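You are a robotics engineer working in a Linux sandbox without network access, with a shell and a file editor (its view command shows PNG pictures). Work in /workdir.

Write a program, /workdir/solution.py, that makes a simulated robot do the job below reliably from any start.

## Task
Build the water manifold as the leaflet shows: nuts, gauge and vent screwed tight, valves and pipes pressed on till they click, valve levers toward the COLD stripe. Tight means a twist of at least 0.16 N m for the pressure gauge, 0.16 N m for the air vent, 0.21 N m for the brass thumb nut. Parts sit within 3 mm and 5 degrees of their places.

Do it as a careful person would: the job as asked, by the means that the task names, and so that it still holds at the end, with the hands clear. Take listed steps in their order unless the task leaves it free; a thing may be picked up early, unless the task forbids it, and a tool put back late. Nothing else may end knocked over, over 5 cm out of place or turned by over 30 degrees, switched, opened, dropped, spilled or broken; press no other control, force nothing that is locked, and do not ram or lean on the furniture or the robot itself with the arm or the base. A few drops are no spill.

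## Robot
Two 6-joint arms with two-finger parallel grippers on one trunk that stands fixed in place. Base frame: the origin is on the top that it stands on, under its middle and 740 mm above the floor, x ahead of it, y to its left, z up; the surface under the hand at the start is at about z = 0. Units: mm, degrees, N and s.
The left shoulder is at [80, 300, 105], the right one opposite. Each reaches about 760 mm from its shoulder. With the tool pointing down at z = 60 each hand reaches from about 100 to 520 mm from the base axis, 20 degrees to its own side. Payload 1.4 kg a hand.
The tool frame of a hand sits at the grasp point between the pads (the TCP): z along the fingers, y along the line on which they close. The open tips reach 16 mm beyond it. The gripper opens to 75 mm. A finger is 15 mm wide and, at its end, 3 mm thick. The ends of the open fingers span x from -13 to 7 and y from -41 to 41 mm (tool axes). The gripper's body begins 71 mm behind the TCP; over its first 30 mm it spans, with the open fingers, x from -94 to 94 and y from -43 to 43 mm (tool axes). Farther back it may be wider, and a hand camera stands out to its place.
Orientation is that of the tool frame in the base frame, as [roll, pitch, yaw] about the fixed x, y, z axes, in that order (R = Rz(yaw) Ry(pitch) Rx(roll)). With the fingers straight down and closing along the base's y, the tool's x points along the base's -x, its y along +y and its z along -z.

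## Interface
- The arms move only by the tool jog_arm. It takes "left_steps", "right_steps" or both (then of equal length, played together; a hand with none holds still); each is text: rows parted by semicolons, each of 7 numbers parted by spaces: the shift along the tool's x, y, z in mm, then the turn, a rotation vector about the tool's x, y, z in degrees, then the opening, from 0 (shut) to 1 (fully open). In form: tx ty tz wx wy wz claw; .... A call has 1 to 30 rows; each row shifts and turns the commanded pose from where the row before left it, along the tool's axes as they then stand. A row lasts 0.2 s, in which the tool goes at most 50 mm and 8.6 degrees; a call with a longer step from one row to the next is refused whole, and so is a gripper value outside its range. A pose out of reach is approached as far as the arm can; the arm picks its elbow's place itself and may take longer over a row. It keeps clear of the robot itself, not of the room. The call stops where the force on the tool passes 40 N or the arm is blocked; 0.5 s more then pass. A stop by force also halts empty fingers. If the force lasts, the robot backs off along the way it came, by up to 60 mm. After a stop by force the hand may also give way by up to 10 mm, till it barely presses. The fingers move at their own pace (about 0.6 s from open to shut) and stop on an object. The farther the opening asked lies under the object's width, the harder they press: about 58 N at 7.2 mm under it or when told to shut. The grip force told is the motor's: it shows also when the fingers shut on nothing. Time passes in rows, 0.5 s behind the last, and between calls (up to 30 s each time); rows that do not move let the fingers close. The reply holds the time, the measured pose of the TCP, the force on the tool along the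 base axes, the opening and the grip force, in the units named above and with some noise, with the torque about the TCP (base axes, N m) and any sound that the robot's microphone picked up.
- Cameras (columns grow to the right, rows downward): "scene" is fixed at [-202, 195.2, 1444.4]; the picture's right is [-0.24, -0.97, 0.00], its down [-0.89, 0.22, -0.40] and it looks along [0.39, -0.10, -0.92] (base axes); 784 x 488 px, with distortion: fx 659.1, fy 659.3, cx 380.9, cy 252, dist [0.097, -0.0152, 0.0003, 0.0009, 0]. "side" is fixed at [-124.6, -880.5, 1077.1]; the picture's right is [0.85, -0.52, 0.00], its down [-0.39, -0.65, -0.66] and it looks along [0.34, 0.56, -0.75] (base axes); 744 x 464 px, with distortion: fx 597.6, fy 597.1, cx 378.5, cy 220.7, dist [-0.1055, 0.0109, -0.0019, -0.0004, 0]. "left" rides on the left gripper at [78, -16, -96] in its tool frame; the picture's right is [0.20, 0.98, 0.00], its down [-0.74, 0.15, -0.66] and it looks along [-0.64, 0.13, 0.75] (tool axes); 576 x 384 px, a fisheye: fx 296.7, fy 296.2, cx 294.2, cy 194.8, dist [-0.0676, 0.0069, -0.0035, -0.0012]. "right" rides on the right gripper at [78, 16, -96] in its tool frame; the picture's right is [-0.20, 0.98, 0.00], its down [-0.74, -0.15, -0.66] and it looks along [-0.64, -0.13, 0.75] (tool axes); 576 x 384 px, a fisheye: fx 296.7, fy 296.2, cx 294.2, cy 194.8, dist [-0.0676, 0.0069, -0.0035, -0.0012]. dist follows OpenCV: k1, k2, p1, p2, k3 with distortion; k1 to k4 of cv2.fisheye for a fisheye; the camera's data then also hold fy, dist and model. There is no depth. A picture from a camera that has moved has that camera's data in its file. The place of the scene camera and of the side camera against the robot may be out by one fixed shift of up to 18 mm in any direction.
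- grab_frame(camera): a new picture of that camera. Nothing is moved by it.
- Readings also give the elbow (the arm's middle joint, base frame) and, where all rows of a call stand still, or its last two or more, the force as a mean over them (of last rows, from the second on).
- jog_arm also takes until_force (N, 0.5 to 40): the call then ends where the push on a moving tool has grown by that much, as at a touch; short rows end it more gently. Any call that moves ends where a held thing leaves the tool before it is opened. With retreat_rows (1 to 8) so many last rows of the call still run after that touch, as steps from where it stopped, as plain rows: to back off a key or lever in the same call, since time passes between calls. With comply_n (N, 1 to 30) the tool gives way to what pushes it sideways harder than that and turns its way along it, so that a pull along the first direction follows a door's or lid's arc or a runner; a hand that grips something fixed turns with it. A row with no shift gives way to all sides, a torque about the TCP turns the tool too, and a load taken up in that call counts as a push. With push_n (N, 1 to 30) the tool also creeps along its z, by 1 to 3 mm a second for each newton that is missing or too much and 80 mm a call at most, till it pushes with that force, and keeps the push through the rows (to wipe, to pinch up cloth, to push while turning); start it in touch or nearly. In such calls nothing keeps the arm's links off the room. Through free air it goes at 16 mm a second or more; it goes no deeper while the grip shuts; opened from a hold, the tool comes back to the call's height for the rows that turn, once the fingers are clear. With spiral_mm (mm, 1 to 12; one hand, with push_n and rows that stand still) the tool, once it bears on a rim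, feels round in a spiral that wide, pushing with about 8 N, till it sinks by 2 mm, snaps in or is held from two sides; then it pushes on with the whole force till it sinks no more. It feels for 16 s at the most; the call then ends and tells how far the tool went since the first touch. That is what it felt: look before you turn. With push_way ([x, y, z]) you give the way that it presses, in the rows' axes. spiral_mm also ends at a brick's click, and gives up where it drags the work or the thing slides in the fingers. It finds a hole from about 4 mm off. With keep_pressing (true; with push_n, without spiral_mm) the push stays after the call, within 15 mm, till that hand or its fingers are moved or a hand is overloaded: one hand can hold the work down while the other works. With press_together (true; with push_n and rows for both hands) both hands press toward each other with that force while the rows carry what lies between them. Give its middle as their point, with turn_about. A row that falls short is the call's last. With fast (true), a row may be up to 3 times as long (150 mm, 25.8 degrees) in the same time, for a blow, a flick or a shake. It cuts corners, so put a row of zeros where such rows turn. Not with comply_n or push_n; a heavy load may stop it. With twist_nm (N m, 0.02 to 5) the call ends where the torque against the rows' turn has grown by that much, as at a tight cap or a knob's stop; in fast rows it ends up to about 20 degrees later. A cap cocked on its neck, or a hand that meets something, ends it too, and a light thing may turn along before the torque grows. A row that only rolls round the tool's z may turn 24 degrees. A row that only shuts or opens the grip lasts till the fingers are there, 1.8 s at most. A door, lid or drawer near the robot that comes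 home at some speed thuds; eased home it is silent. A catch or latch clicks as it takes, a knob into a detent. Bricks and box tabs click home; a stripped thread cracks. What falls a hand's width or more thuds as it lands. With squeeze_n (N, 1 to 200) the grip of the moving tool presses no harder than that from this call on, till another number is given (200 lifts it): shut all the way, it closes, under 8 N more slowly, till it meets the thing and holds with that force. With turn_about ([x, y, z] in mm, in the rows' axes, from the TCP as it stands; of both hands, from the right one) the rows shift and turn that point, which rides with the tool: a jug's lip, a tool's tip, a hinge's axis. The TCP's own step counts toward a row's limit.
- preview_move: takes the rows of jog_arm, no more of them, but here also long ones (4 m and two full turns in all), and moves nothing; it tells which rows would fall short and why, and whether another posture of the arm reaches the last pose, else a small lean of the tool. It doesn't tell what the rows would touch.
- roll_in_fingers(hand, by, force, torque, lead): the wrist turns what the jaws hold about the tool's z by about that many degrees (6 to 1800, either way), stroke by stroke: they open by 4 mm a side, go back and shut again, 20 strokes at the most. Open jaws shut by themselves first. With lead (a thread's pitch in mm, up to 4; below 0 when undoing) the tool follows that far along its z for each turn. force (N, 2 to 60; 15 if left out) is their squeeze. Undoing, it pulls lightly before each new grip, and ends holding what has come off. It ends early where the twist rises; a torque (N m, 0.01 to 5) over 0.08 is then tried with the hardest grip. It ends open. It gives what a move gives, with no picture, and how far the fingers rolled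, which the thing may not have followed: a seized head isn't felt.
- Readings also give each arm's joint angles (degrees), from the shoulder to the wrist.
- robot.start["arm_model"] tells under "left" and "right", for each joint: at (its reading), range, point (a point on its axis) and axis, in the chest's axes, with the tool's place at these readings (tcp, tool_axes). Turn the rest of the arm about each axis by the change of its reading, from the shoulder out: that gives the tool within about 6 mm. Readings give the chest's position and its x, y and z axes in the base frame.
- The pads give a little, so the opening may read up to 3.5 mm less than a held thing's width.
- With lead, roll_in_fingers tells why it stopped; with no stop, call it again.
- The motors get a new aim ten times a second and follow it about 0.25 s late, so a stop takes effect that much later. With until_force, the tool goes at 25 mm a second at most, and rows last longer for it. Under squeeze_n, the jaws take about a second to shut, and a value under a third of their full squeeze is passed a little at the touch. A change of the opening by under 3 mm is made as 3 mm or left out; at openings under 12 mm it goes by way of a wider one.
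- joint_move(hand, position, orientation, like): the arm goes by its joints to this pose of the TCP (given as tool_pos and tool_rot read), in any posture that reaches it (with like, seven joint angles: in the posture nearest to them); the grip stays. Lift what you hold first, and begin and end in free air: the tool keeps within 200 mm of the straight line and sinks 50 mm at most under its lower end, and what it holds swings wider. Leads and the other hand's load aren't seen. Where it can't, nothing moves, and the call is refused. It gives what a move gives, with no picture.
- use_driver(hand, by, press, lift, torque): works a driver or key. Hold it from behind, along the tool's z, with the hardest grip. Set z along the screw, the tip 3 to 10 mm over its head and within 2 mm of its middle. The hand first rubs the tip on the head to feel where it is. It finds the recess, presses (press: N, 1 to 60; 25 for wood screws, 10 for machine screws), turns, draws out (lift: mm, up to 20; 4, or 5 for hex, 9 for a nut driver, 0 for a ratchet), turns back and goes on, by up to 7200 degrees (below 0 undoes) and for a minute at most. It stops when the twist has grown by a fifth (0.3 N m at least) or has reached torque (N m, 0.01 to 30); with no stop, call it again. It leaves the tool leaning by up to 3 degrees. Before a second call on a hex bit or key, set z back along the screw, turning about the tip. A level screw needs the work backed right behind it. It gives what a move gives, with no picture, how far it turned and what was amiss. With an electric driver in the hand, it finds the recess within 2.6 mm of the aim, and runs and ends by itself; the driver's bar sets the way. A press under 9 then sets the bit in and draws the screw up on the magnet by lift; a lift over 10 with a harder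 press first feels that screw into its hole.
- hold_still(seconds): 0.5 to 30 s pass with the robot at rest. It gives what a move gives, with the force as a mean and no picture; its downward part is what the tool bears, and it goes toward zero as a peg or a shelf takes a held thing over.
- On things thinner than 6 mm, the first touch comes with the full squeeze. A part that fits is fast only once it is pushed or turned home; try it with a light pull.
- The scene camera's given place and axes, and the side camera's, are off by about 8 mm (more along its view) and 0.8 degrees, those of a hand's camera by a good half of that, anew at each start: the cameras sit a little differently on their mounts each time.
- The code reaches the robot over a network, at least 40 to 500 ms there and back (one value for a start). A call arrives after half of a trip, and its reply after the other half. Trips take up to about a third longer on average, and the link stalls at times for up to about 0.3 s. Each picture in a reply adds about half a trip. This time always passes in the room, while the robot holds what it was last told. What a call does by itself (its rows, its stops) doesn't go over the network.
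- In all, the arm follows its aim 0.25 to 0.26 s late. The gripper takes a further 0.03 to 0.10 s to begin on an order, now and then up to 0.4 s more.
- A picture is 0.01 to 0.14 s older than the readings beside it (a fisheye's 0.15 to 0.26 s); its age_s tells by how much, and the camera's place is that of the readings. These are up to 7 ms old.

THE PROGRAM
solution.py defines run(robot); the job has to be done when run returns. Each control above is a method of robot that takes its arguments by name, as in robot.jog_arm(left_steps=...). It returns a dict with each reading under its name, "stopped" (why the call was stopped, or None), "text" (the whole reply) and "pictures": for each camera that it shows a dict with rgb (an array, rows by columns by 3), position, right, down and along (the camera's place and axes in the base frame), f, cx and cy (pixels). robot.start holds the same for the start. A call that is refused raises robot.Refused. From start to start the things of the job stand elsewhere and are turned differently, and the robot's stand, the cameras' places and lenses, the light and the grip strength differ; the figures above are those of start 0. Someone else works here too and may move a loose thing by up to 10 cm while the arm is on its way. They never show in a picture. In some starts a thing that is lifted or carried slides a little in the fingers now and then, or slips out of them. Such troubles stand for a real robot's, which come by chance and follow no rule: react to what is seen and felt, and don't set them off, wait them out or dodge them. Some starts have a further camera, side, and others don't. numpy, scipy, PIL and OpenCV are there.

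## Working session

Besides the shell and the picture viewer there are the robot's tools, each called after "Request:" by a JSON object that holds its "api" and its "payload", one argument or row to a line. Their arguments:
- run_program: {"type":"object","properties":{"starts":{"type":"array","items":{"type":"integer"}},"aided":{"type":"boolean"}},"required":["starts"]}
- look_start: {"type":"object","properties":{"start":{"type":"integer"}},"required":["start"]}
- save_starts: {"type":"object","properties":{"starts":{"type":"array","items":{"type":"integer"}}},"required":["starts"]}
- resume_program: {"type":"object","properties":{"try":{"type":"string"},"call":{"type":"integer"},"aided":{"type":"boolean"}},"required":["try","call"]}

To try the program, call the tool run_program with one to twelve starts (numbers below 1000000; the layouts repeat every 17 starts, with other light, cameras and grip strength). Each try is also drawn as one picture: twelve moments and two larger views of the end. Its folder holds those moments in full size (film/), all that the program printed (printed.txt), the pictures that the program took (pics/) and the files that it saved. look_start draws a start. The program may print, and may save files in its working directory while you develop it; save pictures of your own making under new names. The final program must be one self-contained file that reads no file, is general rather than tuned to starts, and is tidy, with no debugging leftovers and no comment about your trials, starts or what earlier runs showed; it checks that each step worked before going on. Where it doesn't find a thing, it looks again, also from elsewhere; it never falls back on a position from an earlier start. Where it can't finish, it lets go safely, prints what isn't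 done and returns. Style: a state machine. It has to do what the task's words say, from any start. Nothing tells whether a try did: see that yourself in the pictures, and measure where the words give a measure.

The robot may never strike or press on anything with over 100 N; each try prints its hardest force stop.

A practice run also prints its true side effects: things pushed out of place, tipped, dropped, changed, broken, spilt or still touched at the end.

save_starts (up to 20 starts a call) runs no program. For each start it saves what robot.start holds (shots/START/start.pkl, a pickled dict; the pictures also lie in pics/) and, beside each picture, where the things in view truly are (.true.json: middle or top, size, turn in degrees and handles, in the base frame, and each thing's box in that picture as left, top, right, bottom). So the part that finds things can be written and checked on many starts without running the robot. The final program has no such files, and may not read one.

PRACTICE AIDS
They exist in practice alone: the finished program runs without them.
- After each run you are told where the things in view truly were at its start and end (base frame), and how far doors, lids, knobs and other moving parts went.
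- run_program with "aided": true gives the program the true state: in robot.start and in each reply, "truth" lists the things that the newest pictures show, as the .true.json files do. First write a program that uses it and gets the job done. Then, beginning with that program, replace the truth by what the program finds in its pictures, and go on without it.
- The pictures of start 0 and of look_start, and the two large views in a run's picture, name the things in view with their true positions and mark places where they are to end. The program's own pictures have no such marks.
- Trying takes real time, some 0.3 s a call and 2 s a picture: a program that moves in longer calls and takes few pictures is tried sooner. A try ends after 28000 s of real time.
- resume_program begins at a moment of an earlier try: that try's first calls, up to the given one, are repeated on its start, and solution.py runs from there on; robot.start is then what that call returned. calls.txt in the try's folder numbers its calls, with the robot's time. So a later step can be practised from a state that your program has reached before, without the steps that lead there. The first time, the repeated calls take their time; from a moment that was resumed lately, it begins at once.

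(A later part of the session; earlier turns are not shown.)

```bash
cd /workdir && cat src/01_geometry.py src/02_arm.py src/04_parts.py
```

```text
"""Builds the water manifold of the leaflet with two arms and their hand cameras.

Lengths are in mm and angles in degrees. A pose is a 4 x 4 matrix. World poses refer to the
table top; "read" poses are those that the robot reports and takes, which are a little off.
"""
import enum
import functools
import itertools
import time
from dataclasses import dataclass, field

import cv2
import numpy as np
from scipy.spatial import ConvexHull
from scipy.spatial.transform import Rotation

cv2.setNumThreads(1)


# ---------------------------------------------------------------------------------- geometry

UP = np.array([0.0, 0.0, 1.0])


def norm(v):
    return np.linalg.norm(v, axis=-1)


def unit(v):
    v = np.asarray(v, float)
    return v / (norm(v)[..., None] + 1e-12)


def wrap(angle):
    return (angle + 180.0) % 360.0 - 180.0


def shift(x=0.0, y=0.0, z=0.0):
    T = np.zeros(np.broadcast(x, y, z).shape + (4, 4)) + np.eye(4)
    T[..., 0, 3], T[..., 1, 3], T[..., 2, 3] = x, y, z
    return T


def turn(axis, angle):
    """The pose turned about the x, y or z axis; an array of angles gives an array of poses."""
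    i, j = {"x": (1, 2), "y": (2, 0), "z": (0, 1)}[axis]
    a = np.radians(angle)
    T = np.zeros(np.shape(a) + (4, 4)) + np.eye(4)
    T[..., i, i] = T[..., j, j] = np.cos(a)
    T[..., j, i] = np.sin(a)
    T[..., i, j] = -T[..., j, i]
    return T


def twist(x):
    """The pose of a shift x[:3] and a rotation vector x[3:]."""
    T = shift(*x[:3])
    T[:3, :3] = cv2.Rodrigues(np.radians(np.asarray(x[3:], float)))[0]
    return T


def untwist(T):
    return np.r_[T[:3, 3], Rotation.from_matrix(T[:3, :3]).as_rotvec(degrees=True)]


def inv(T):
    out = np.zeros_like(T) + np.eye(4)
    out[..., :3, :3] = np.swapaxes(T[..., :3, :3], -1, -2)
    out[..., :3, 3:] = -out[..., :3, :3] @ T[..., :3, 3:]
    return out


def apply(T, points):
    """Points carried by a pose, or an array of points carried by each of many poses."""
    moved = np.asarray(points, float) @ np.swapaxes(T[..., :3, :3], -1, -2)
    return moved + (T[:3, 3] if T.ndim == 2 else T[..., None, :3, 3])


def gap(A, B):
    """Distance and angle between two poses."""
    d = untwist(inv(A) @ B)
    return norm(d[:3]), norm(d[3:])


def angle_between(a, b):
    return np.degrees(np.arccos(np.clip((unit(a) * unit(b)).sum(-1), -1.0, 1.0)))


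def heading(v):
    return np.degrees(np.arctan2(v[..., 1], v[..., 0]))


def levelled(T):
    """The pose set flat on the table."""
    return shift(*T[:2, 3]) @ turn("z", heading(T[:3, 0]))


def turned_about(point, rotvec):
    """The world motion that turns things about a point."""
    return shift(*point) @ twist(np.r_[0, 0, 0, rotvec]) @ shift(*-np.asarray(point))


def swing(a, b):
    """The shortest rotation vector that takes direction a to direction b."""
    return unit(np.cross(a, b)) * angle_between(a, b)


def grid(*axes):
    return np.array(list(itertools.product(*axes)), float)


def ring(radius, z, count, centre=(0.0, 0.0), phase=0.0):
    a = np.radians(phase + np.arange(count) * 360.0 / count)
    return np.c_[centre[0] + radius * np.cos(a), centre[1] + radius * np.sin(a), np.full(count, z)]


def thinned(points, spacing):
    """Some of the points, no two closer than the spacing, the outermost first."""
    points = points[np.argsort(-norm(points - points.mean(0)))]
    kept = []
    while len(points):
        kept.append(points[0])
        points = points[norm(points - points[0]) > spacing]
    return np.array(kept)


# -------------------------------------------------------------------------------- kinematics

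SIDE = {"left": 1, "right": -1}
LIMITS = np.array([[-148, 173], [-88, 118], [2, 175], [-88, 88], [2, 178], [-118, 118]], float)
UPPER_ARM, FOREARM, FOREARM_BEND = 264.0, np.hypot(245, 60), np.degrees(np.arctan2(60, 245))
WRIST_LINK = 73.9
TOOL = np.array([44.0, 0.0, 166.3])
HOME = np.array([0.0, 25.0, 75.0, 81.0, 90.0, 0.0])
LINK_MASSES = ((1, 1.3, (0, 0, 130)), (2, 1.0, (-50, 0, 130)), (3, 0.45, (0, 0, 50)),
               (4, 0.4, (0, 0, 20)), (5, 0.75, (5, 0, 75)))


def shoulder(side):
    return np.array([60.0, 300.0 * side, 105.0])


def link_frames(side, q):
    """The poses of the six links and of the tool."""
    q = np.moveaxis(np.asarray(q, float), -1, 0)
    steps = (shift(*shoulder(side)) @ turn("z", -side * q[0]),
             shift(20) @ turn("y", q[1]),
             shift(z=UPPER_ARM) @ turn("y", q[2]),
             shift(-60, 0, 245) @ turn("y", q[3]),
             shift(z=WRIST_LINK) @ turn("x", -side * (q[4] - 90)),
             turn("z", -side * q[5]),
             shift(*TOOL))
    return list(itertools.accumulate(steps, np.matmul))


def forward(side, q):
    return link_frames(side, q)[-1]


def inverse(side, T):
    """The joint angles for tool poses; NaN where they are out of reach."""
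    wrist = T[..., :3, 3] - T[..., :3, :3] @ TOOL - shoulder(side)
    azimuth = heading(wrist)
    R = turn("z", -azimuth) @ T
    lean = -np.degrees(np.arcsin(np.clip(R[..., 1, 2], -1, 1)))
    pitch = np.arctan2(R[..., 0, 2], R[..., 2, 2]) % (2 * np.pi)
    roll = heading((turn("x", -lean) @ turn("y", -np.degrees(pitch)) @ R)[..., 0])
    r = norm(wrist[..., :2]) - 20 - WRIST_LINK * np.sin(pitch)
    h = wrist[..., 2] - WRIST_LINK * np.cos(pitch)
    cosine = (r * r + h * h - UPPER_ARM ** 2 - FOREARM ** 2) / (2 * UPPER_ARM * FOREARM)
    bend = np.arccos(np.where(np.abs(cosine) <= 1, cosine, np.nan))
    q2 = np.degrees(np.arctan2(r, h)
                    - np.arctan2(FOREARM * np.sin(bend), UPPER_ARM + FOREARM * np.cos(bend)))
    q3 = np.degrees(bend) + FOREARM_BEND
    return np.stack([-side * azimuth, q2, q3, np.degrees(pitch) - q2 - q3,
                     90 - side * lean, -side * roll], -1)


def margin(q):
    """How far the joints are from their nearest limit."""
    return np.nan_to_num(np.minimum(q - LIMITS[:, 0], LIMITS[:, 1] - q).min(-1), nan=-99.0)


def joint_axes(side, frames):
    signs = (-side, 1, 1, 1, -side, -side)
    return np.array([s * F[:3, k] for F, k, s in zip(frames, (2, 1, 1, 1, 0, 2), signs)])


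def jacobian(side, q, point):
    """For each joint, how a point of the tool moves (m) and turns when that joint turns by 1 rad."""
    frames = link_frames(side, q)
    axes, pivots = joint_axes(side, frames), np.array([F[:3, 3] for F in frames[:6]])
    return np.c_[np.cross(axes, (apply(frames[6], point) - pivots) / 1000), axes]


def gravity_torque(side, q):
    frames = link_frames(side, q)
    axes, pivots = joint_axes(side, frames), np.array([F[:3, 3] for F in frames[:6]])
    torque = np.zeros(6)
    for link, mass, centre in LINK_MASSES:
        arm = (apply(frames[link], centre) - pivots)[:link + 1] / 1000
        torque[:link + 1] += 9.81 * mass * (arm[:, 1] * -axes[:link + 1, 0]
                                            + arm[:, 0] * axes[:link + 1, 1])
    return torque


class Arm:
    """An arm as it truly is: its joints' zeros, its stand and its tool's length are a little off."""

    USUAL = np.array([-0.15, 0.25, -0.2, 0, -0.2, 0.15, 0, 0.8, 1.8, 0, -0.65, -1.4])
    SPREAD = np.array([0.35, 0.6, 0.45, 2.3, 0.8, 1.8, 1.5, 1.2, 1.5, 0.4, 0.55, 0.7])
    FLEX = np.array([0, 0.02, 0.13, 0, 0, 0])
    PLAY = np.array([0.13, 0, 0, 0.14, 0.14, 0.14])

    def __init__(self, side, errors=USUAL):
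        self.side, self.tip = side, shift(z=errors[11])
        self.zeros = errors[:6] + self.sag(HOME, 0.0)
        tilt = turned_about(shoulder(side), np.r_[errors[9:11], 0])
        astray = tilt @ forward(side, HOME + self.zeros) @ self.tip - forward(side, HOME)
        self.stand = shift(*(errors[6:9] * [1, side, 1] - astray[:3, 3])) @ tilt
        self.offsets = errors[:6]

    def sag(self, q, slack):
        """How far the links lie from their motors; slack is the first joint's, from -1 to 1."""
        torque = gravity_torque(self.side, q)
        return self.FLEX * torque + self.PLAY * np.r_[slack, np.tanh(torque[1:] / 0.1)]

    def frames(self, q):
        """World poses of the links and the tool for many joint readings, good for planning."""
        return [self.stand @ F for F in link_frames(self.side, q + self.zeros)]

    def solve(self, T):
        """Joint readings for many world poses of the tool, good for planning."""
        return inverse(self.side, inv(self.stand) @ T @ inv(self.tip)) - self.zeros

    def tool(self, q, slack=0.0):
        return self.stand @ forward(self.side, q + self.offsets + self.sag(q, slack)) @ self.tip

    def exact(self, T, slack=0.0):
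        q = self.solve(T)
        return q + self.zeros - self.offsets - self.sag(q, slack)


# ------------------------------------------------------------------------------------- parts

ALONG_X, ALONG_Y = turn("y", 90), turn("x", -90)
SADDLE_X, BAR_Y, SADDLE_FLOOR, STUD_TOP = 128.0, 37.5, 16.0, 67.0
STUB_XS, NIPPLE_X = (-84.0, -28.0, 28.0), 84.0
FINGER_SECTIONS = ((16, 5.0, 5.8, -4.0, 0.0, 2.8), (12.5, 8.5, 5.6, -9.6, 0.2, 3.8),
                   (-8.4, 10.3, 5.4, -27.7, 0.8, 7.5), (-21.2, 6.0, 5.6, -39.7, 1.8, 12.3),
                   (-48, 6.1, 5.5, -63.9, 3.5, 23.8), (-62, 8.0, 7.5, -70.0, 3.5, 45.0))


def finger_corners(opening, s):
    """The four corners of each section of one finger, in the tool's frame."""
    return np.array([[(front, s * (opening / 2 + inner), z), (edge, s * (opening / 2 + outer), z),
                      (back, s * (opening / 2 + inner + 2), z), (back, s * (opening / 2 + inner), z)]
                     for z, front, edge, back, inner, outer in FINGER_SECTIONS])


@functools.cache
def gripper_solids(opening):
    solids = [box((-94, 2), (-48, 48), (-100, -60), BLACK, traced=False)]
    for s in (-1, 1):
        solids += [Solid(np.vstack(pair), BLACK, traced=k < 4)
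                   for k, pair in enumerate(itertools.pairwise(finger_corners(opening, s)))]
    return solids


ARM_SOLIDS = [[box(*spans, BLACK, traced=False)] for spans in (
    ((-45, 65), (-45, 45), (-100, 45)), ((-45, 45), (-48, 48), (-45, 305)), ((-100, 40), (-45, 45), (-40, 285)),
    ((-45, 45), (-50, 50), (-40, 110)), ((-100, 5), (-50, 50), (-190, -50)), ((0, 100), (-40, 40), (-125, -85)))]
STAND = [drum(125, (0, 40), BLACK, shift(-5), 12, traced=False),
         *(box((5, 105), (s * 195, s * 405), (0, 8), BLACK, traced=False) for s in (-1, 1)),
         *(drum(110, (0, 150), BLACK, shift(60, s * 300), 12, traced=False) for s in (-1, 1))]


def arm_bodies(side, q):
    """Rough boxes round the links of an arm, to know what it hides in a picture."""
    frames = link_frames(side, q)
    return list(zip([*ARM_SOLIDS, gripper_solids(75)], frames[:4] + 3 * frames[6:]))


def grips(point, spins, tilts, width, depth=6.0, cost=0.0, frame=np.eye(4)):
    """Grips round a point of a part, from above its z axis or tilted about the closing line.

    The point lies between the pads by the given depth beyond the TCP; with no depth, the lowest
    corner of the fingertips is level with it.
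    """
    spin, tilt = grid(spins, tilts).T
    poses = shift(*point) @ frame @ turn("z", spin) @ turn("y", 180 - tilt) @ shift(1.0, 0.0, -(depth or 12))
    if depth is None:
        poses[:, 2, 3] += point[2] - apply(poses, finger_corners(width, 1).reshape(-1, 3))[..., 2].min(1)
    return [(T, width, cost) for T in poses]


class Kind:
    """A sort of part: its shape, the ways it can lie and be gripped, and the turns that don't matter.

    A rest is its pose when it lies at the table's origin, and a lean one in which it is propped up.
    Marks are the places of its colours by which it is first noticed. A stop is a pose in which it
    may be let go on the table, with the rest that it then comes to.
    """

    def __init__(self, name, solids, rests, marks, holds=(), spins=1, flip=None, yaw_step=15, leans=(),
                 stops=None, weight=0.9):
        self.name, self.solids, self.marks, self.weight = name, solids, marks, weight
        self.rests, self.plain_rests = [*rests, *leans], len(rests)
        self.stops = stops or [(rest, rest) for rest in rests[:2]]
        self.round, self.yaw_step = spins > 2, yaw_step
        corners = np.vstack([solid.points for solid in solids])
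        self.middle = (corners.min(0) + corners.max(0)) / 2
        self.top, self.radius = corners[:, 2].max(), norm(corners - self.middle).max()
        self.symmetries = turn("z", np.arange(spins) * 360 / spins)
        if flip is not None:
            over = turned_about(self.middle * UP, 180 * np.array(flip))
            self.symmetries = np.concatenate([self.symmetries, self.symmetries @ over])
        self.grips, self.widths, self.grip_costs = (np.array([hold[k] for hold in holds]) for k in range(3))
        self.skin = Skin(solids, np.clip(self.radius / 11, 2.2, 5.0))
        self.hull = thinned(np.vstack([corners, self.skin.points]), 9.0)

    def resting(self, T):
        """The plain rest on the table that is nearest to a pose, and whether it is close to it."""
        if self.round and abs(T[2, 2]) < 0.97:
            T = T @ turn("z", heading(T[2, :2]) + 180)
        poses, rests = T @ self.symmetries, np.array(self.rests[:self.plain_rests])
        leans = angle_between(poses[:, None, 2, :3], rests[:, 2, :3]) + 1e-6 * np.arange(len(poses))[:, None]
        i, j = np.unravel_index(leans.argmin(), leans.shape)
        middle = apply(poses[i], self.middle)
        level = turned_about(middle, swing(poses[i, :3, :3] @ rests[j, 2, :3], UP)) @ poses[i]
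        drop = middle[2] - apply(rests[j], self.middle)[2]
        if leans[i, j] < 7 and abs(drop) < 3.5:
            return shift(z=-drop) @ level, True
        return poses[i], False


def lying(height, middle, roll=0.0):
    """The rest of a part whose z axis lies level, along the table's x."""
    return shift(z=height) @ turn("x", roll) @ ALONG_X @ shift(z=-middle)


def on_table(solids, T):
    """The pose raised or lowered until the solids just touch the table."""
    return shift(z=-min(apply(T, solid.points)[:, 2].min() for solid in solids)) @ T


def plate_kind():
    """The plate's x runs toward the inlets and its y toward the HOT stripe."""
    solids = [box((-169.5, 169.5), (-77.8, 77.8), (5, 6), GREY),
              box((-95, 95), (59.1, 75), (6, 6.3), RED),
              box((-95, 95), (-75, -59.1), (6, 6.3), BLUE)]
    for x in (-SADDLE_X, SADDLE_X):
        def prism(section):
            return Solid([(x + dx, y, z) for dx in (-10.9, 10.9) for y, z in section], BLACK)

        block = (23.6, SADDLE_FLOOR), (23.6, 36), (19.6, 40)
        post = (51.4, SADDLE_FLOOR), (51.4, 36), (55.5, 40), (61.8, 40), (61.8, SADDLE_FLOOR)
        solids += [box((x - 10.9, x + 10.9), (-61.8, 61.8), (6, SADDLE_FLOOR), BLACK),
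                   prism([(s * y, z) for s in (-1, 1) for y, z in block]),
                   drum(8, (40, STUD_TOP), GREY, shift(x))]
        for s in (-1, 1):
            solids.append(prism([(s * y, z) for y, z in post]))
            solids += [box((x + k * 12, x + k * 15.8), (s * 56.3, s * 61.8), (30, 49.7), BLACK)
                       for k in (-1, 1)]
    marks = [(colour, (x, y, 6)) for colour, y in ((RED, 67), (BLUE, -67)) for x in (-50, -25, 0, 25, 50)]
    return Kind("plate", solids, [np.eye(4)], marks, yaw_step=4)


def bar_kind(colour):
    axis = shift(z=15.2) @ ALONG_X
    solids = [box((-145.3, 145.3), (-12.4, 12.4), (2.6, 27.3), WOOD, traced=False),
              box((-145.3, 145.3), (-12.4, 12.4), (27.3, 27.8), GREY),
              drum(24.3, (-153.9, -145.3), BRASS, axis, 6), drum(24.3, (145.3, 151.2), BRASS, axis, 6),
              drum(18.2, (151.2, 172.3), COPPER, axis), drum(11.6, (34.6, 43), BRASS, shift(NIPPLE_X))]
    solids += [box((s * 104.1, s * 115.8), (-14.9, 14.9), (0, 30.3), colour) for s in (-1, 1)]
    solids += [drum(22.6, (27.8, 34.6), BRASS, shift(x), 6, 30) for x in (*STUB_XS, NIPPLE_X)]
    for x in STUB_XS:
        solids += [drum(15.7, (34.6, 52.6), COPPER, shift(x)), drum((15.7, 13), (52.6, 54), COPPER, shift(x)),
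                   drum(8.4, (54, 54.2), BLACK, shift(x))]
    holds = [hold for x, cost in ((4, 0), (-22, 3), (30, 3), (-50, 10), (56, 10))
             for hold in grips((x, 0, 14), (0, 180), range(-30, 31, 10), 25, cost=cost)]
    holds += [hold for s in (-1, 1) for hold in grips((0, 3 * s, 15.2), (0, 180), (-20, 0, 20), 25, 12, 6,
                                                     turn("x", -90 * s))]
    rests = [on_table(solids, turn("x", roll)) for roll in (0, -90, 90)]
    stops = [(on_table(solids, turn("x", roll)), rests[0]) for roll in (0, -32, 32)]
    return Kind(f"{NAMES[colour]} bar", solids, rests, [(colour, (x, 0, 25)) for x in (-110, 110)],
                holds, yaw_step=3, stops=stops, weight=5.3)


def clamp_kind():
    solids = [box((-10.95, 10.95), (-60.8, 60.8), (0, 11.7), BLACK)]
    places = ((0, 0), (-14, 4), (14, 4), (-30, 16), (30, 16))
    holds = [hold for y, cost in places for hold in grips((0, y, 2.5), (90,), range(-40, 41, 10), 22, None, cost)]
    holds += [hold for y, cost in places
              for hold in grips((-1, y, 5.85), (90, 270), (-30, -15, 0, 15, 30), 12, 16, cost, turn("y", -90))]
    rests = [np.eye(4), shift(z=11) @ ALONG_X @ shift(z=-6)]
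    leans = [on_table(solids, turn("x", lean)) for lean in (-30, -14, 14, 30)]
    stops = [(rests[0], rests[0]), (on_table(solids, turn("y", 47)), shift(-4))]
    return Kind("clamp", solids, rests, [(BLACK, (0, 0, 6))], holds, 2, (0, 1, 0), 6, leans, stops)


def nut_kind():
    solids = [drum(27.2, (0.1, 13.9), BRASS), drum(7.5, (-0.1, 14.1), BLACK, traced=False)]
    holds = grips((0, 0, 3.5), (0,), (-40, -30, -20, -10, -5, 0, 5, 10, 20, 30, 40), 28, None)
    holds += grips((0, 0, 7), (0,), (-60, -55, 55, 60), 28, 10, 4)
    return Kind("nut", solids, [np.eye(4), lying(14, 7)], [(BRASS, (0, 0, 7))], holds, 24, (0, 1, 0),
                stops=[(np.eye(4), np.eye(4))])


def gauge_kind():
    solids = [drum(21.5, (0, 14.6), BRASS), drum(39.2, (14.6, 34.6), BLACK), drum(36.3, (34.6, 34.8), GREY)]
    holds = grips((0, 0, 26), (0,), range(-60, 61, 5), 40, 8)
    holds += grips((0, 0, 24), (0,), (-90, -75, 75, 90), 40, 8, 2)
    holds += grips((0, 0, 21), (0,), [s * tilt for s in (-1, 1) for tilt in (120, 130, 140, 150)], 40, 9, 2)
    rests = [np.eye(4), lying(20, 24), shift(z=35) @ turn("y", 180)]
    return Kind("gauge", solids, rests, [(GREY, (0, 0, 35)), (BRASS, (0, 0, 7)), (BLACK, (0, 0, 24))], holds, 24,
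                leans=[on_table(solids, turn("y", 58))])


def vent_kind():
    solids = [drum(20.8, (0, 15.2), BRASS), drum(29.4, (15.2, 43.6), BRASS),
              drum((29.4, 26.8), (43.6, 44.8), BRASS), drum(10.2, (44.8, 54.4), RED)]
    holds = grips((0, 0, 36), (0,), range(-60, 61, 5), 30, 7)
    holds += grips((0, 0, 30), (0,), [s * tilt for s in (-1, 1) for tilt in (75, 90, 105, 120, 135)], 30)
    leans = [shift(z=19) @ turn("y", lean) @ shift(z=-28) for lean in (70, 105)]
    return Kind("vent", solids, [np.eye(4), lying(15, 28)], [(BRASS, (0, 0, 26))], holds, 24, leans=leans)


def valve_kind(colour):
    """A valve is the same at both ends; its lever lies toward its -y, where the camera is to see it."""
    solids = [drum(24.4, (0.7, 55.3), BRASS), drum(25.2, (2.4, 7.2), colour), drum(25.2, (48.8, 53.6), colour),
              drum(15, (0.6, 55.4), BLACK, traced=False), drum(9.7, (-19, -12), BRASS, shift(z=28) @ ALONG_Y, 12),
              Solid([(s * x, y, 28 + k * z) for s in (-1, 1) for k in (-1, 1) for y in (-24.2, -18.9)
                     for x, z in ((6, 13), (3.3, 15.7))], colour)]
    holds = [hold for spin, cost in ((90, 0), (70, 1), (110, 1))
             for hold in grips((0, 0, 44), (spin,), range(-30, 31, 10), 25, 4, cost)]
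    holds += grips((0, -6.2, 36), (0, 180), range(-30, 31, 10), 37.5, cost=2)
    tilts = [s * tilt for s in (-1, 1) for tilt in (*range(30, 61, 5), 75, 90)]
    for roll in (-15, 15):
        holds += grips((0, 0, 36), (0, 180), tilts, 38.5, cost=2, frame=turn("z", roll) @ shift(y=-6.6))
        holds += grips((0, 0, 28), (90, 270), range(-45, 46, 15), 56, 12, 4, turn("z", roll) @ turn("y", -6 * roll))
    rests = [np.eye(4), lying(12.5, 28, 15)]
    return Kind(f"{NAMES[colour]} valve", solids, rests, [(BRASS, (0, 0, 28))], holds, 1, (0, 1, 0))


@functools.cache
def rack_kind(holes):
    """The rack with pipes in these holes."""
    pipes = [drum(15.7, (38, 87), colour, shift(x, y)) for colour, x, y in holes]
    return Kind("rack", RACK_WOOD + pipes, [np.eye(4)], [(colour, (x, y, 65)) for colour, x, y in holes[:3]],
                yaw_step=5)


def pipe_kind(colour):
    holds = [hold for z in (48, 62) for hold in grips((0, 0, z), (0,), range(-60, 61, 10), 16, 4)]
    holds += grips((0, 0, 48), (0,), (-90, -75, -60, -50, 50, 60, 75, 90), 16, 9, 2)
    return Kind(f"{NAMES[colour]} pipe", [drum(15.7, (0.1, 79.9), colour)], [np.eye(4), lying(8, 40)],
                [(colour, (0, 0, 40))], holds, 24, (0, 1, 0), 10, weight=0.1)


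NAMES = {RED: "red", BLUE: "blue"}
RACK_HOLES = tuple((colour, x, y) for colour, y in ((RED, 24), (BLUE, -24)) for x in (-55, 0, 55))
RACK_WOOD = [box((-82, 155), (-48, 76), (0, 8), WOOD, traced=False),
             box((-81, 81), (-45, 45), (8, 38), WOOD, traced=False),
             *(drum(12, (8, 22), WOOD, shift(125, y), 8, traced=False) for y in (-16, 44))]
PLATE, CLAMP, NUT, GAUGE, VENT = plate_kind(), clamp_kind(), nut_kind(), gauge_kind(), vent_kind()
BARS, VALVES, PIPES = ({colour: make(colour) for colour in NAMES} for make in (bar_kind, valve_kind, pipe_kind))
SMALL_KINDS = [CLAMP, NUT, GAUGE, VENT, *VALVES.values()]
```

```bash
cd /workdir && cat src/06_hand.py src/05_terrain.py
```

```text
# ------------------------------------------------------------------------------------- hands

FULL_OPENING, FULL_SQUEEZE = 75, 200
FRICTION_LEAD = np.array([0.25, 0.49, 0.52, 0.38, 0.36, 0.39])
DOWNWARD = np.array([1.0, 1.0, 1.0, -1.0, 1.0, 1.0])
STIFFNESS = np.radians([80.0, 80.0, 80.0, 10.0, 10.0, 10.0])
RUN_UP = np.array([6.0, 4.0, 2.7, 1.3, 0.5, 0.0])


class Setback(Exception):
    """A step did not come off; the state machine looks again and starts that part anew."""


class Astray(Setback):
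    """The plate is not where it was."""


class Hand:
    """One arm with its gripper and camera."""

    def __init__(self, robot, name):
        self.robot, self.name, self.side = robot, name, SIDE[name]
        self.arm, self.opening, self.slack = Arm(self.side), FULL_OPENING, 0.0
        self.reply, self.rested, self.clicks, self.calibrated = robot.start, True, 0, False
        self.aim = self.read_pose()
        self.q = inverse(self.side, self.aim)
        self.carry(0.0, np.zeros(3))
        picture = robot.start["pictures"][name]
        self.mount, self.tone = inv(self.aim) @ given_pose(picture), wood_tone([picture["rgb"]])
        self.lens = View(picture, self.mount, self.tone)
        self.blind = self.lens.mask([(gripper_solids(FULL_OPENING), np.eye(4))], 6).astype(np.uint8)

    def reading(self, what):
        return self.reply[f"{self.name}_{what}"]

    def read_pose(self):
        T = shift(*self.reading("tool_pos"))
        T[:3, :3] = Rotation.from_euler("xyz", self.reading("tool_rot"), degrees=True).as_matrix()
        return T

    @property
    def tool(self):
        return self.arm.tool(self.q, self.slack)

    @property
    def width(self):
        return float(self.reading("grip_width"))

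    def carry(self, weight, centre):
        """Allows from now on for a weight that hangs at a point of the tool."""
        self.weight, self.centre, self.droop, self.strain = weight, centre, np.zeros(6), np.zeros(6)

    def strain_for(self, q, force, point):
        """How far the soft joints' aims must lie beyond them to exert a force at a point of the tool."""
        return jacobian(self.side, q + self.arm.zeros, point)[:, :3] @ force / STIFFNESS

    def allowance(self, q):
        return self.droop + self.strain_for(q, UP * self.weight, self.centre)

    def note(self, reply):
        self.reply = reply
        q = inverse(self.side, self.read_pose())
        moved, self.q = q - self.q, q
        self.slack = float(np.clip(self.slack - moved[0] / Arm.PLAY[0], -1, 1))
        heard = reply["text"].partition("heard:")[2].partition("\n")[0]
        self.clicks += "snap" in heard or "click" in heard

    def rows(self, poses):
        """The text that takes the commanded pose through these read poses."""
        lines = []
        for T in poses:
            step = np.r_[untwist(inv(self.aim) @ T), self.opening / FULL_OPENING]
            lines.append(" ".join(f"{value:.4f}" for value in step))
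            self.aim = T
        return "; ".join(lines)

    def play(self, poses, rest=False, **options):
        """Runs through read poses, and tells why that stopped early, if it did."""
        poses, self.rested = [*poses, *[poses[-1]] * 2 * rest], False
        for first in range(0, len(poses), 30):
            before = self.aim
            try:
                steps = {f"{self.name}_steps": self.rows(poses[first:first + 30])}
                self.note(self.robot.jog_arm(**steps, **options))
            except self.robot.Refused as refusal:
                self.aim = before
                raise Setback(f"a move of the {self.name} arm was refused") from refusal
            if self.reply["stopped"]:
                self.aim, self.strain = self.read_pose(), np.zeros(6)
                return self.reply["stopped"]
        self.rested = rest
        return None

    def set_opening(self, opening):
        self.opening = opening
        self.play([self.aim], squeeze_n=FULL_SQUEEZE)

    def paced(self, q, speeds):
        """Read poses along a close-set joint path, one a row, at speeds in mm a row."""
        T = forward(self.side, q)
        step = inv(T[:-1]) @ T[1:]
        turns = np.degrees(Rotation.from_matrix(step[:, :3, :3]).magnitude())
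        along = np.r_[0, np.cumsum(np.maximum(norm(step[:, :3, 3]), 4.6 * turns) + 1e-6)]
        limits = np.broadcast_to(speeds, len(q)).astype(float)
        limits[[0, -1]] = 10.0
        speeds = np.sqrt((limits ** 2 + 36 * np.abs(along[:, None] - along)).min(1))
        rows = np.r_[0, np.cumsum(np.diff(along) / speeds[1:])]
        marks = np.linspace(0, rows[-1], int(rows[-1]) + 2)[1:]
        return list(forward(self.side, np.stack([np.interp(marks, rows, joint) for joint in q.T], 1)))

    def follow(self, waypoints, roomy):
        """Moves along a joint path, fast where the given test finds room and slowly elsewhere."""
        way = np.sign(waypoints[-1] - next(
            (q for q in waypoints[::-1] if travel_cost(q, waypoints[-1]) > 1), waypoints[-1]))
        q = close_set([inverse(self.side, self.aim), *waypoints[1:-1],
                       waypoints[-1] + way * FRICTION_LEAD + self.allowance(waypoints[-1])])
        self.strain = np.zeros(6)
        stopped = self.play(self.paced(q, np.where(roomy(q), 80.0, 24.0)), rest=True, fast=True)
        if stopped or travel_cost(self.q, waypoints[-1]) > 45:
            raise Setback(f"the {self.name} arm did not get there: {stopped or 'it fell short'}")

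    def joints_for(self, goal, slack):
        wanted = self.arm.exact(goal, slack)
        if margin(wanted) < 0:
            raise Setback(f"the {self.name} arm does not reach")
        return wanted

    def steer(self, aims, **options):
        """Runs through joint aims, one a row, with rows put in between where they lie too far apart."""
        aims = np.clip(aims, LIMITS[:, 0] + 0.3, LIMITS[:, 1] - 0.3)
        rows, before = [], inverse(self.side, self.aim)
        for q in aims:
            distance, angle = gap(forward(self.side, before), forward(self.side, q))
            count = int(max(distance / 42, angle / 8.2) / (2.5 if options.get("fast") else 1)) + 1
            rows += list(np.linspace(before, q, count + 1)[1:])
            before = q
        return self.play(list(forward(self.side, np.array(rows))), **options)

    def glide(self, goal, mm=8.0, **options):
        """Takes the tool straight to a world pose, so many mm a row, and tells why it stopped early."""
        wanted = self.joints_for(goal, self.slack)
        change, held = wanted - self.q, inverse(self.side, self.aim) - self.strain
        lead, still = np.sign(change) * FRICTION_LEAD + self.allowance(wanted), self.q + self.allowance(wanted)
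        moving, self.strain = np.abs(change) > 0.25, np.zeros(6)
        held = np.clip(held, still - FRICTION_LEAD, still + FRICTION_LEAD)
        start, end = (forward(self.side, np.where(moving, q + lead, held)) for q in (self.q, wanted))
        move = untwist(inv(start) @ end)
        count = int(max(norm(move[:3]) / mm, norm(move[3:]) / 4)) + 1
        poses = np.array([start @ twist(move * k / count) for k in range(1, count + 1)])
        return self.steer(inverse(self.side, poses), **options)

    def exert(self, forces, point, **options):
        """Bears on what the tool touches with these forces, one a row, without turning."""
        base = inverse(self.side, self.aim) - self.strain
        strains = np.array([self.strain_for(self.q, force, point) for force in forces])
        self.strain = strains[-1]
        return self.steer(base + strains, **options)

    def relax(self):
        """Lets the joints' aims come to where the joints are, so that nothing springs on opening."""
        self.strain = np.zeros(6)
        self.steer(np.linspace(inverse(self.side, self.aim), self.q, 3)[1:])

    def sweep(self, tools, push=0.0, **options):
        """Lets the fingers come to their opening, then runs through world poses, pushing down."""
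        q = np.array([self.joints_for(T, 0.0) for T in tools])
        aims = q + np.sign(np.gradient(q, axis=0)) * FRICTION_LEAD + self.droop
        aims += [self.strain_for(posture, -UP * push, np.zeros(3)) for posture in q]
        self.strain = np.zeros(6)
        return self.steer([inverse(self.side, self.aim), *aims[1:], q[-1] + self.droop], **options)

    def wring(self, centre, torque):
        """Bears clockwise on a held thing that turns about the vertical through a point.

        Tells by what angle it gave way, and how much of the torque the joints still exert.
        """
        before = self.tool
        ahead = np.subtract(*self.arm.solve(np.array([turned_about(centre, -UP) @ before, before])))
        slack = np.sign(ahead) * FRICTION_LEAD + self.droop
        aim = self.q + ahead * torque / (STIFFNESS @ ahead ** 2) + slack
        self.steer([aim])
        return wrap(heading(before[:3, 1]) - heading(self.tool[:3, 1])), STIFFNESS * ahead @ (aim - slack - self.q)

    def settle(self, goal, within=1.2, tries=3):
        """Comes to a pose with a slow run-up of all joints, which friction upsets least."""
        wanted = self.joints_for(goal, -1.0)
        for _ in range(tries):
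            path = wanted + self.allowance(wanted) + DOWNWARD * FRICTION_LEAD * (1 - RUN_UP[:, None])
            path = np.clip(path, LIMITS[:, 0] + 0.3, LIMITS[:, 1] - 0.3)
            lead_in = self.paced(close_set([inverse(self.side, self.aim), path[0]]), 30.0)
            if self.play(lead_in + list(forward(self.side, path))):
                raise Setback(f"the {self.name} hand met something")
            miss = self.tool[:3, 3] - goal[:3, 3]
            if norm(miss * [1, 1, 0.4]) < within:
                break
            self.droop = self.droop + np.array([0.3, 0.6, 0.6, 0.6, 0.4, 0.4]) * (wanted - self.q)
        return miss

    def picture(self):
        if not self.rested:
            self.play([self.aim])
        return self.robot.grab_frame(camera=self.name)["pictures"][self.name]

    def view_of(self, picture, q, slack):
        tool = self.arm.tool(q, slack)
        view = View(picture, tool @ self.mount, self.tone)
        view.cover = [(gripper_solids(round(self.width)), tool), *arm_bodies(self.side, q)[:2]]
        return view

    def coverage(self, q, points):
        """For each of many postures, how well the camera makes out parts at these points."""
        cameras = self.arm.frames(q)[-1] @ self.mount
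        uv = self.lens.pixel(apply(inv(cameras), points))
        shows = self.lens.inside(uv, 20) & (sample(self.blind, uv) == 0)
        return shows * sight_value(cameras[:, None, :3, 3], points)

    def find_mount(self, pictures):
        """Places the camera on the hand by the open fingers, which stand still in its pictures."""
        self.tone = wood_tone([p["rgb"] for p in pictures])
        steady = np.mean([p["rgb"] for p in pictures], 0).astype(np.uint8)
        view = View({**pictures[0], "rgb": steady}, self.mount, self.tone)
        light = np.log(steady[..., 1] + 4.0)
        dark = sigmoid((np.percentile(light[200:300, 120:460], 30) + 0.3 - light) / 0.08)
        view.set_colours(np.eye(7)[WOOD] * (1 - dark[..., None]) + np.eye(7)[BLACK] * dark[..., None])
        fingers = fit(view, gripper_solids(FULL_OPENING), np.eye(4), belief(np.eye(4), 4, 0.5),
                      reaches=(20, 12, 8, 5, 3, 2, 2))
        if fingers.score > 0.6:
            self.mount = inv(fingers.pose) @ self.mount
        return fingers.score > 0.6


class Calibration:
    """A Kalman filter over the errors of both arms and the plate's place, fed with plate views."""

    def __init__(self, hands, plate):
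        self.hands = hands
        self.state = np.r_[Arm.USUAL, Arm.USUAL, plate[:2, 3], heading(plate[:3, 0])]
        self.covariance = np.diag(np.r_[Arm.SPREAD, Arm.SPREAD, 50, 50, 10] ** 2)

    @staticmethod
    def plate_of(state):
        return shift(*state[24:26]) @ turn("z", state[26])

    @property
    def plate(self):
        return self.plate_of(self.state)

    def loosen(self, mm, degrees, plate=None):
        """Allows for the plate having been moved."""
        self.covariance[24:, 24:] += np.diag([mm, mm, degrees]) ** 2
        if plate is not None:
            self.state[24:] = np.r_[plate[:2, 3], heading(plate[:3, 0])]

    def update(self, hand, q, slack, view, found):
        first = 12 * self.hands.index(hand)
        used = np.r_[first:first + 12, 24:27]
        measured = inv(view.pose) @ found.pose

        def miss(state):
            camera = Arm(hand.side, state[first:first + 12]).tool(q, slack) @ hand.mount
            return untwist(inv(self.plate_of(state)) @ camera @ measured)

        lever = np.eye(6)
        lever[:3, 3:] = np.radians(np.cross(inv(measured)[:3, 3], np.eye(3)).T)
        noise = (np.linalg.inv(found.information + np.eye(6) * 1e-4)
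                 + lever @ np.diag([0.45] * 3 + [0.13] * 3) ** 2 @ lever.T)
        state, steps = self.state, np.eye(27)
        for _ in range(3):
            error, J = miss(state), np.zeros((6, 27))
            J[:, used] = np.stack([(miss(state + 0.01 * steps[k]) - error) * 100 for k in used], 1)
            spread = J @ self.covariance @ J.T + noise
            surprise = error + J @ (self.state - state)
            if surprise @ np.linalg.solve(spread, surprise) > 40:
                self.loosen(3, 1)
                spread = J @ self.covariance @ J.T + noise
            gain = self.covariance @ J.T @ np.linalg.inv(spread)
            state = self.state - gain @ surprise
        if surprise @ np.linalg.solve(spread, surprise) > 100:
            return False
        self.state, self.covariance = state, self.covariance - gain @ spread @ gain.T
        for k, each in enumerate(self.hands):
            each.arm = Arm(each.side, state[12 * k:12 * k + 12])
        return True


def sight_value(eye, points):
    """How well parts at these points of the table can be made out from a camera's place."""
    distance = norm(points - eye)
    return np.clip((eye[..., 2] / distance - 0.45) / 0.3, 0, 1) * np.clip((620 - distance) / 220, 0, 1)


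def viewpoints(arm, target, distance):
    """Postures whose camera sees a point between the fingertips, and how steeply each looks down."""
    yaw, tilt, way = grid(range(-180, 180, 15), (0, 12, 24, 36, 50, 65), range(-90, 91, 30)).T
    outward = heading(np.asarray(target) - shoulder(arm.side))
    T = turn("z", outward + way) @ turn("y", 180 - tilt) @ turn("z", yaw)
    sight = T[:, :3, :3] @ unit([-0.43, 0.1 * arm.side, 0.9])
    T[:, :3, 3] = target - sight * distance - T[:, :3, :3] @ [78, -16 * arm.side, -96]
    return arm.solve(T), angle_between(sight, -UP)


# ------------------------------------------------------------------- obstacles and free paths

CELL = 2.5
CORNER = np.array([-250.0, -1100.0])
MAP_SHAPE = (440, 840)
TALL = 2000.0
TIGHT, NEAR, WIDE, ROOMY = range(4)
MARGINS = (2.5, 7.5, 15.0, 45.0)
HEADROOM = (1.5, 1.5, 10.0, 35.0)
PARKED = np.array([0.0, -35.0, 95.0, -15.0, 90.0, 0.0])
BODY_POINTS = np.vstack([
    grid((-96, -74), (-42, -21, 0, 21, 42), (-51,)), grid((-50, -27, -4), (-42, -21, 0, 21, 42), (-62,)),
    grid((-96, -4), (-42, 0, 42), (-80, -102)), ring(32, -125, 8, (-44, 0)), ring(32, -160, 8, (-44, 0)),
    grid((15, 35, 55), (-12, 12), (-94,)), grid((72, 95), (-30, -10, 10, 30), (-88, -122))])


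def cells(xy):
    """Row and column of places in the maps."""
    index = ((xy - CORNER) / CELL + 0.5).astype(np.int32)
    return (np.clip(index[..., 0], 0, MAP_SHAPE[0] - 1), np.clip(index[..., 1], 0, MAP_SHAPE[1] - 1))


def map_places():
    return np.moveaxis(np.indices(MAP_SHAPE), 0, -1) * CELL + CORNER


def grown(heights, by):
    square, cross = np.ones((3, 3), np.uint8), cv2.getStructuringElement(cv2.MORPH_CROSS, (3, 3))
    for k in range(round(by / CELL)):
        heights = cv2.dilate(heights, square if k % 2 else cross)
    return heights


def height_map(bodies):
    pieces = [apply(T, piece) for solids, T in bodies for solid in solids for piece in solid.pieces]
    heights = np.zeros(MAP_SHAPE, np.float32)
    for P in sorted(pieces, key=lambda P: P[:, 2].max()):
        corners = ((P[:, 1::-1] - CORNER[::-1]) / CELL).round().astype(np.int32)
        cv2.fillConvexPoly(heights, cv2.convexHull(corners), max(float(P[:, 2].max()), 0.0))
    return heights


@functools.cache
def finger_points(opening):
    """Points all over both fingers, close enough together that no part fits between them."""
    points = []
    for s in (-1, 1):
        corners = finger_corners(opening, s)
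        for a, b, count in zip(corners, corners[1:], (1, 2, 1, 2, 2)):
            for section in np.linspace(a, b, count, endpoint=False):
                front, edge, back, _ = section
                steps = int(norm(edge - back) / 13) + 2
                points += [front, *np.linspace(edge, back, steps)]
        points += list(np.linspace(*corners[-1, 1:3], 5))
    return np.array(points)


class Terrain:
    """How high everything stands that one arm has to keep clear of.

    Long ways are to stay above the floor, for what has not been seen or has been moved since.
    """

    def __init__(self, heights, arm, floor):
        self.arm, self.maps = arm, []
        heights = heights.copy()
        self.add_column(heights, shoulder(-arm.side), 65)
        self.add_column(heights, (-15, 0), 55)
        self.links = grown(heights, MARGINS[ROOMY])
        self.add_column(heights, shoulder(arm.side), 55, 380.0)
        for before, now in itertools.pairwise((0,) + MARGINS[:ROOMY]):
            heights = grown(heights, now - before)
            self.maps.append(heights)
        self.maps[WIDE:] = np.maximum(heights, floor), np.maximum(self.links, floor)

    @staticmethod
    def add_column(heights, place, radius, top=TALL):
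        row, column = cells(np.asarray(place, float)[:2])
        cv2.circle(heights, (int(column), int(row)), round(radius / CELL), top, -1)

    def clear(self, points, level):
        floor = self.maps[level][cells(points[..., :2])] + HEADROOM[level]
        return (points[..., 2] >= floor).all(-1)

    def admits(self, q, opening, level, load=None):
        """Which of many postures leave room for the arm, its fingers and the points it carries."""
        ok = margin(q) > 1.0
        frames = self.arm.frames(q[ok])
        elbow, wrist, roll, tool = frames[2], frames[3], frames[5], frames[6] @ self.arm.tip
        links = np.concatenate([apply(elbow, [(0, 0, 0), (-60, 0, 80), (-60, 0, 160)]),
                                apply(wrist, [(0, 0, 0)]), apply(roll, [(0, 0, 0)])], -2)
        free = self.clear(links, ROOMY) & self.clear(apply(tool, BODY_POINTS), max(level, NEAR))
        points = finger_points(opening) if load is None else np.vstack([finger_points(opening), load])
        free[free] = self.clear(apply(tool[free], points), level)
        ok[ok] = free
        return ok


def raised(q, by, drawn_in=0.0):
    """The posture with the shoulder leaned back, which lifts the hand."""
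    lifted = q + np.array([0, -by - drawn_in, drawn_in, 0, 0, 0])
    return np.clip(lifted, LIMITS[:, 0] + 3, LIMITS[:, 1] - 3) if by or drawn_in else q


JOINT_SWEEP = np.array([8.0, 8.0, 7.0, 4.5, 3.5, 3.0])


def travel_cost(a, b):
    return norm((a - b) * JOINT_SWEEP)


def close_set(waypoints):
    return np.vstack([np.linspace(a, b, int(travel_cost(a, b) / 6) + 3)
                      for a, b in itertools.pairwise(waypoints)])


def ways_up(side, q):
    """Postures above a given one: straight up where the arm can, else leaning out or drawn back."""
    tool = forward(side, q)
    across = np.cross(UP, unit((tool[:3, 3] - shoulder(side)) * [1, 1, 0]))
    found = [q]
    for height in (25, 50, 85, 130, 190):
        options = inverse(side, np.array([shift(z=height) @ turned_about(tool[:3, 3], -lean * across) @ tool
                                          for lean in (0, 5, 10, 18, 30)]))
        found += list(options[margin(options) > 2][:1])
    return found + [raised(q, *lift) for lift in ((8, 0), (18, 0), (32, 0), (48, 0), (12, 20), (25, 35))]


def find_path(terrain, start, goal, opening, load=None, may_escape=True):
    """Joint waypoints from start to goal, or None. Margins narrow only close to both ends."""
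    for zones in (((70, 1e9, WIDE), (35, 70, NEAR), (12, 35, TIGHT)),
                  ((170, 1e9, WIDE), (80, 170, NEAR), (25, 80, TIGHT))):
        path = search_path(terrain, start, goal, opening, load, zones)
        if path is not None:
            return path
    above = ways_up(terrain.arm.side, start)[2]
    if may_escape and not terrain.admits(start[None], opening, WIDE, load)[0]:
        path = find_path(terrain, above, goal, opening, load, False)
    return path and [start, *path]


def search_path(terrain, start, goal, opening, load, zones):
    known = {}

    def free(a, b):
        key = (a.tobytes(), b.tobytes())
        if key not in known:
            q = np.linspace(a, b, int(travel_cost(a, b) / 12) + 2)
            away = np.minimum(travel_cost(q, start), travel_cost(q, goal))
            known[key] = all(terrain.admits(q[(away > low) & (away <= high)], opening, level, load).all()
                             for low, high, level in zones)
        return known[key]

    def cost(path):
        return sum(travel_cost(a, b) for a, b in itertools.pairwise(path))

    exits = [q for q in ways_up(terrain.arm.side, start) if free(start, q)]
    entries = [q for q in ways_up(terrain.arm.side, goal) if free(q, goal)]
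    for path in sorted(([start, a, b, goal] for a in exits for b in entries), key=cost):
        if free(path[1], path[2]):
            return path
    chance = np.random.default_rng(len(known))
    stops = np.clip(raised((start + goal) / 2, 25) + chance.normal(0, 1, (400, 6)) * [30, 25, 30, 30, 30, 60],
                    LIMITS[:, 0] + 3, LIMITS[:, 1] - 3)
    stops = stops[terrain.admits(stops, opening, WIDE, load)]
    for stop in sorted(stops, key=lambda q: cost([start, q, goal]))[:60]:
        before = next((a for a in exits if free(a, stop)), None)
        after = None if before is None else next((b for b in entries if free(stop, b)), None)
        if after is not None:
            return [start, before, stop, after, goal]
    return None
```

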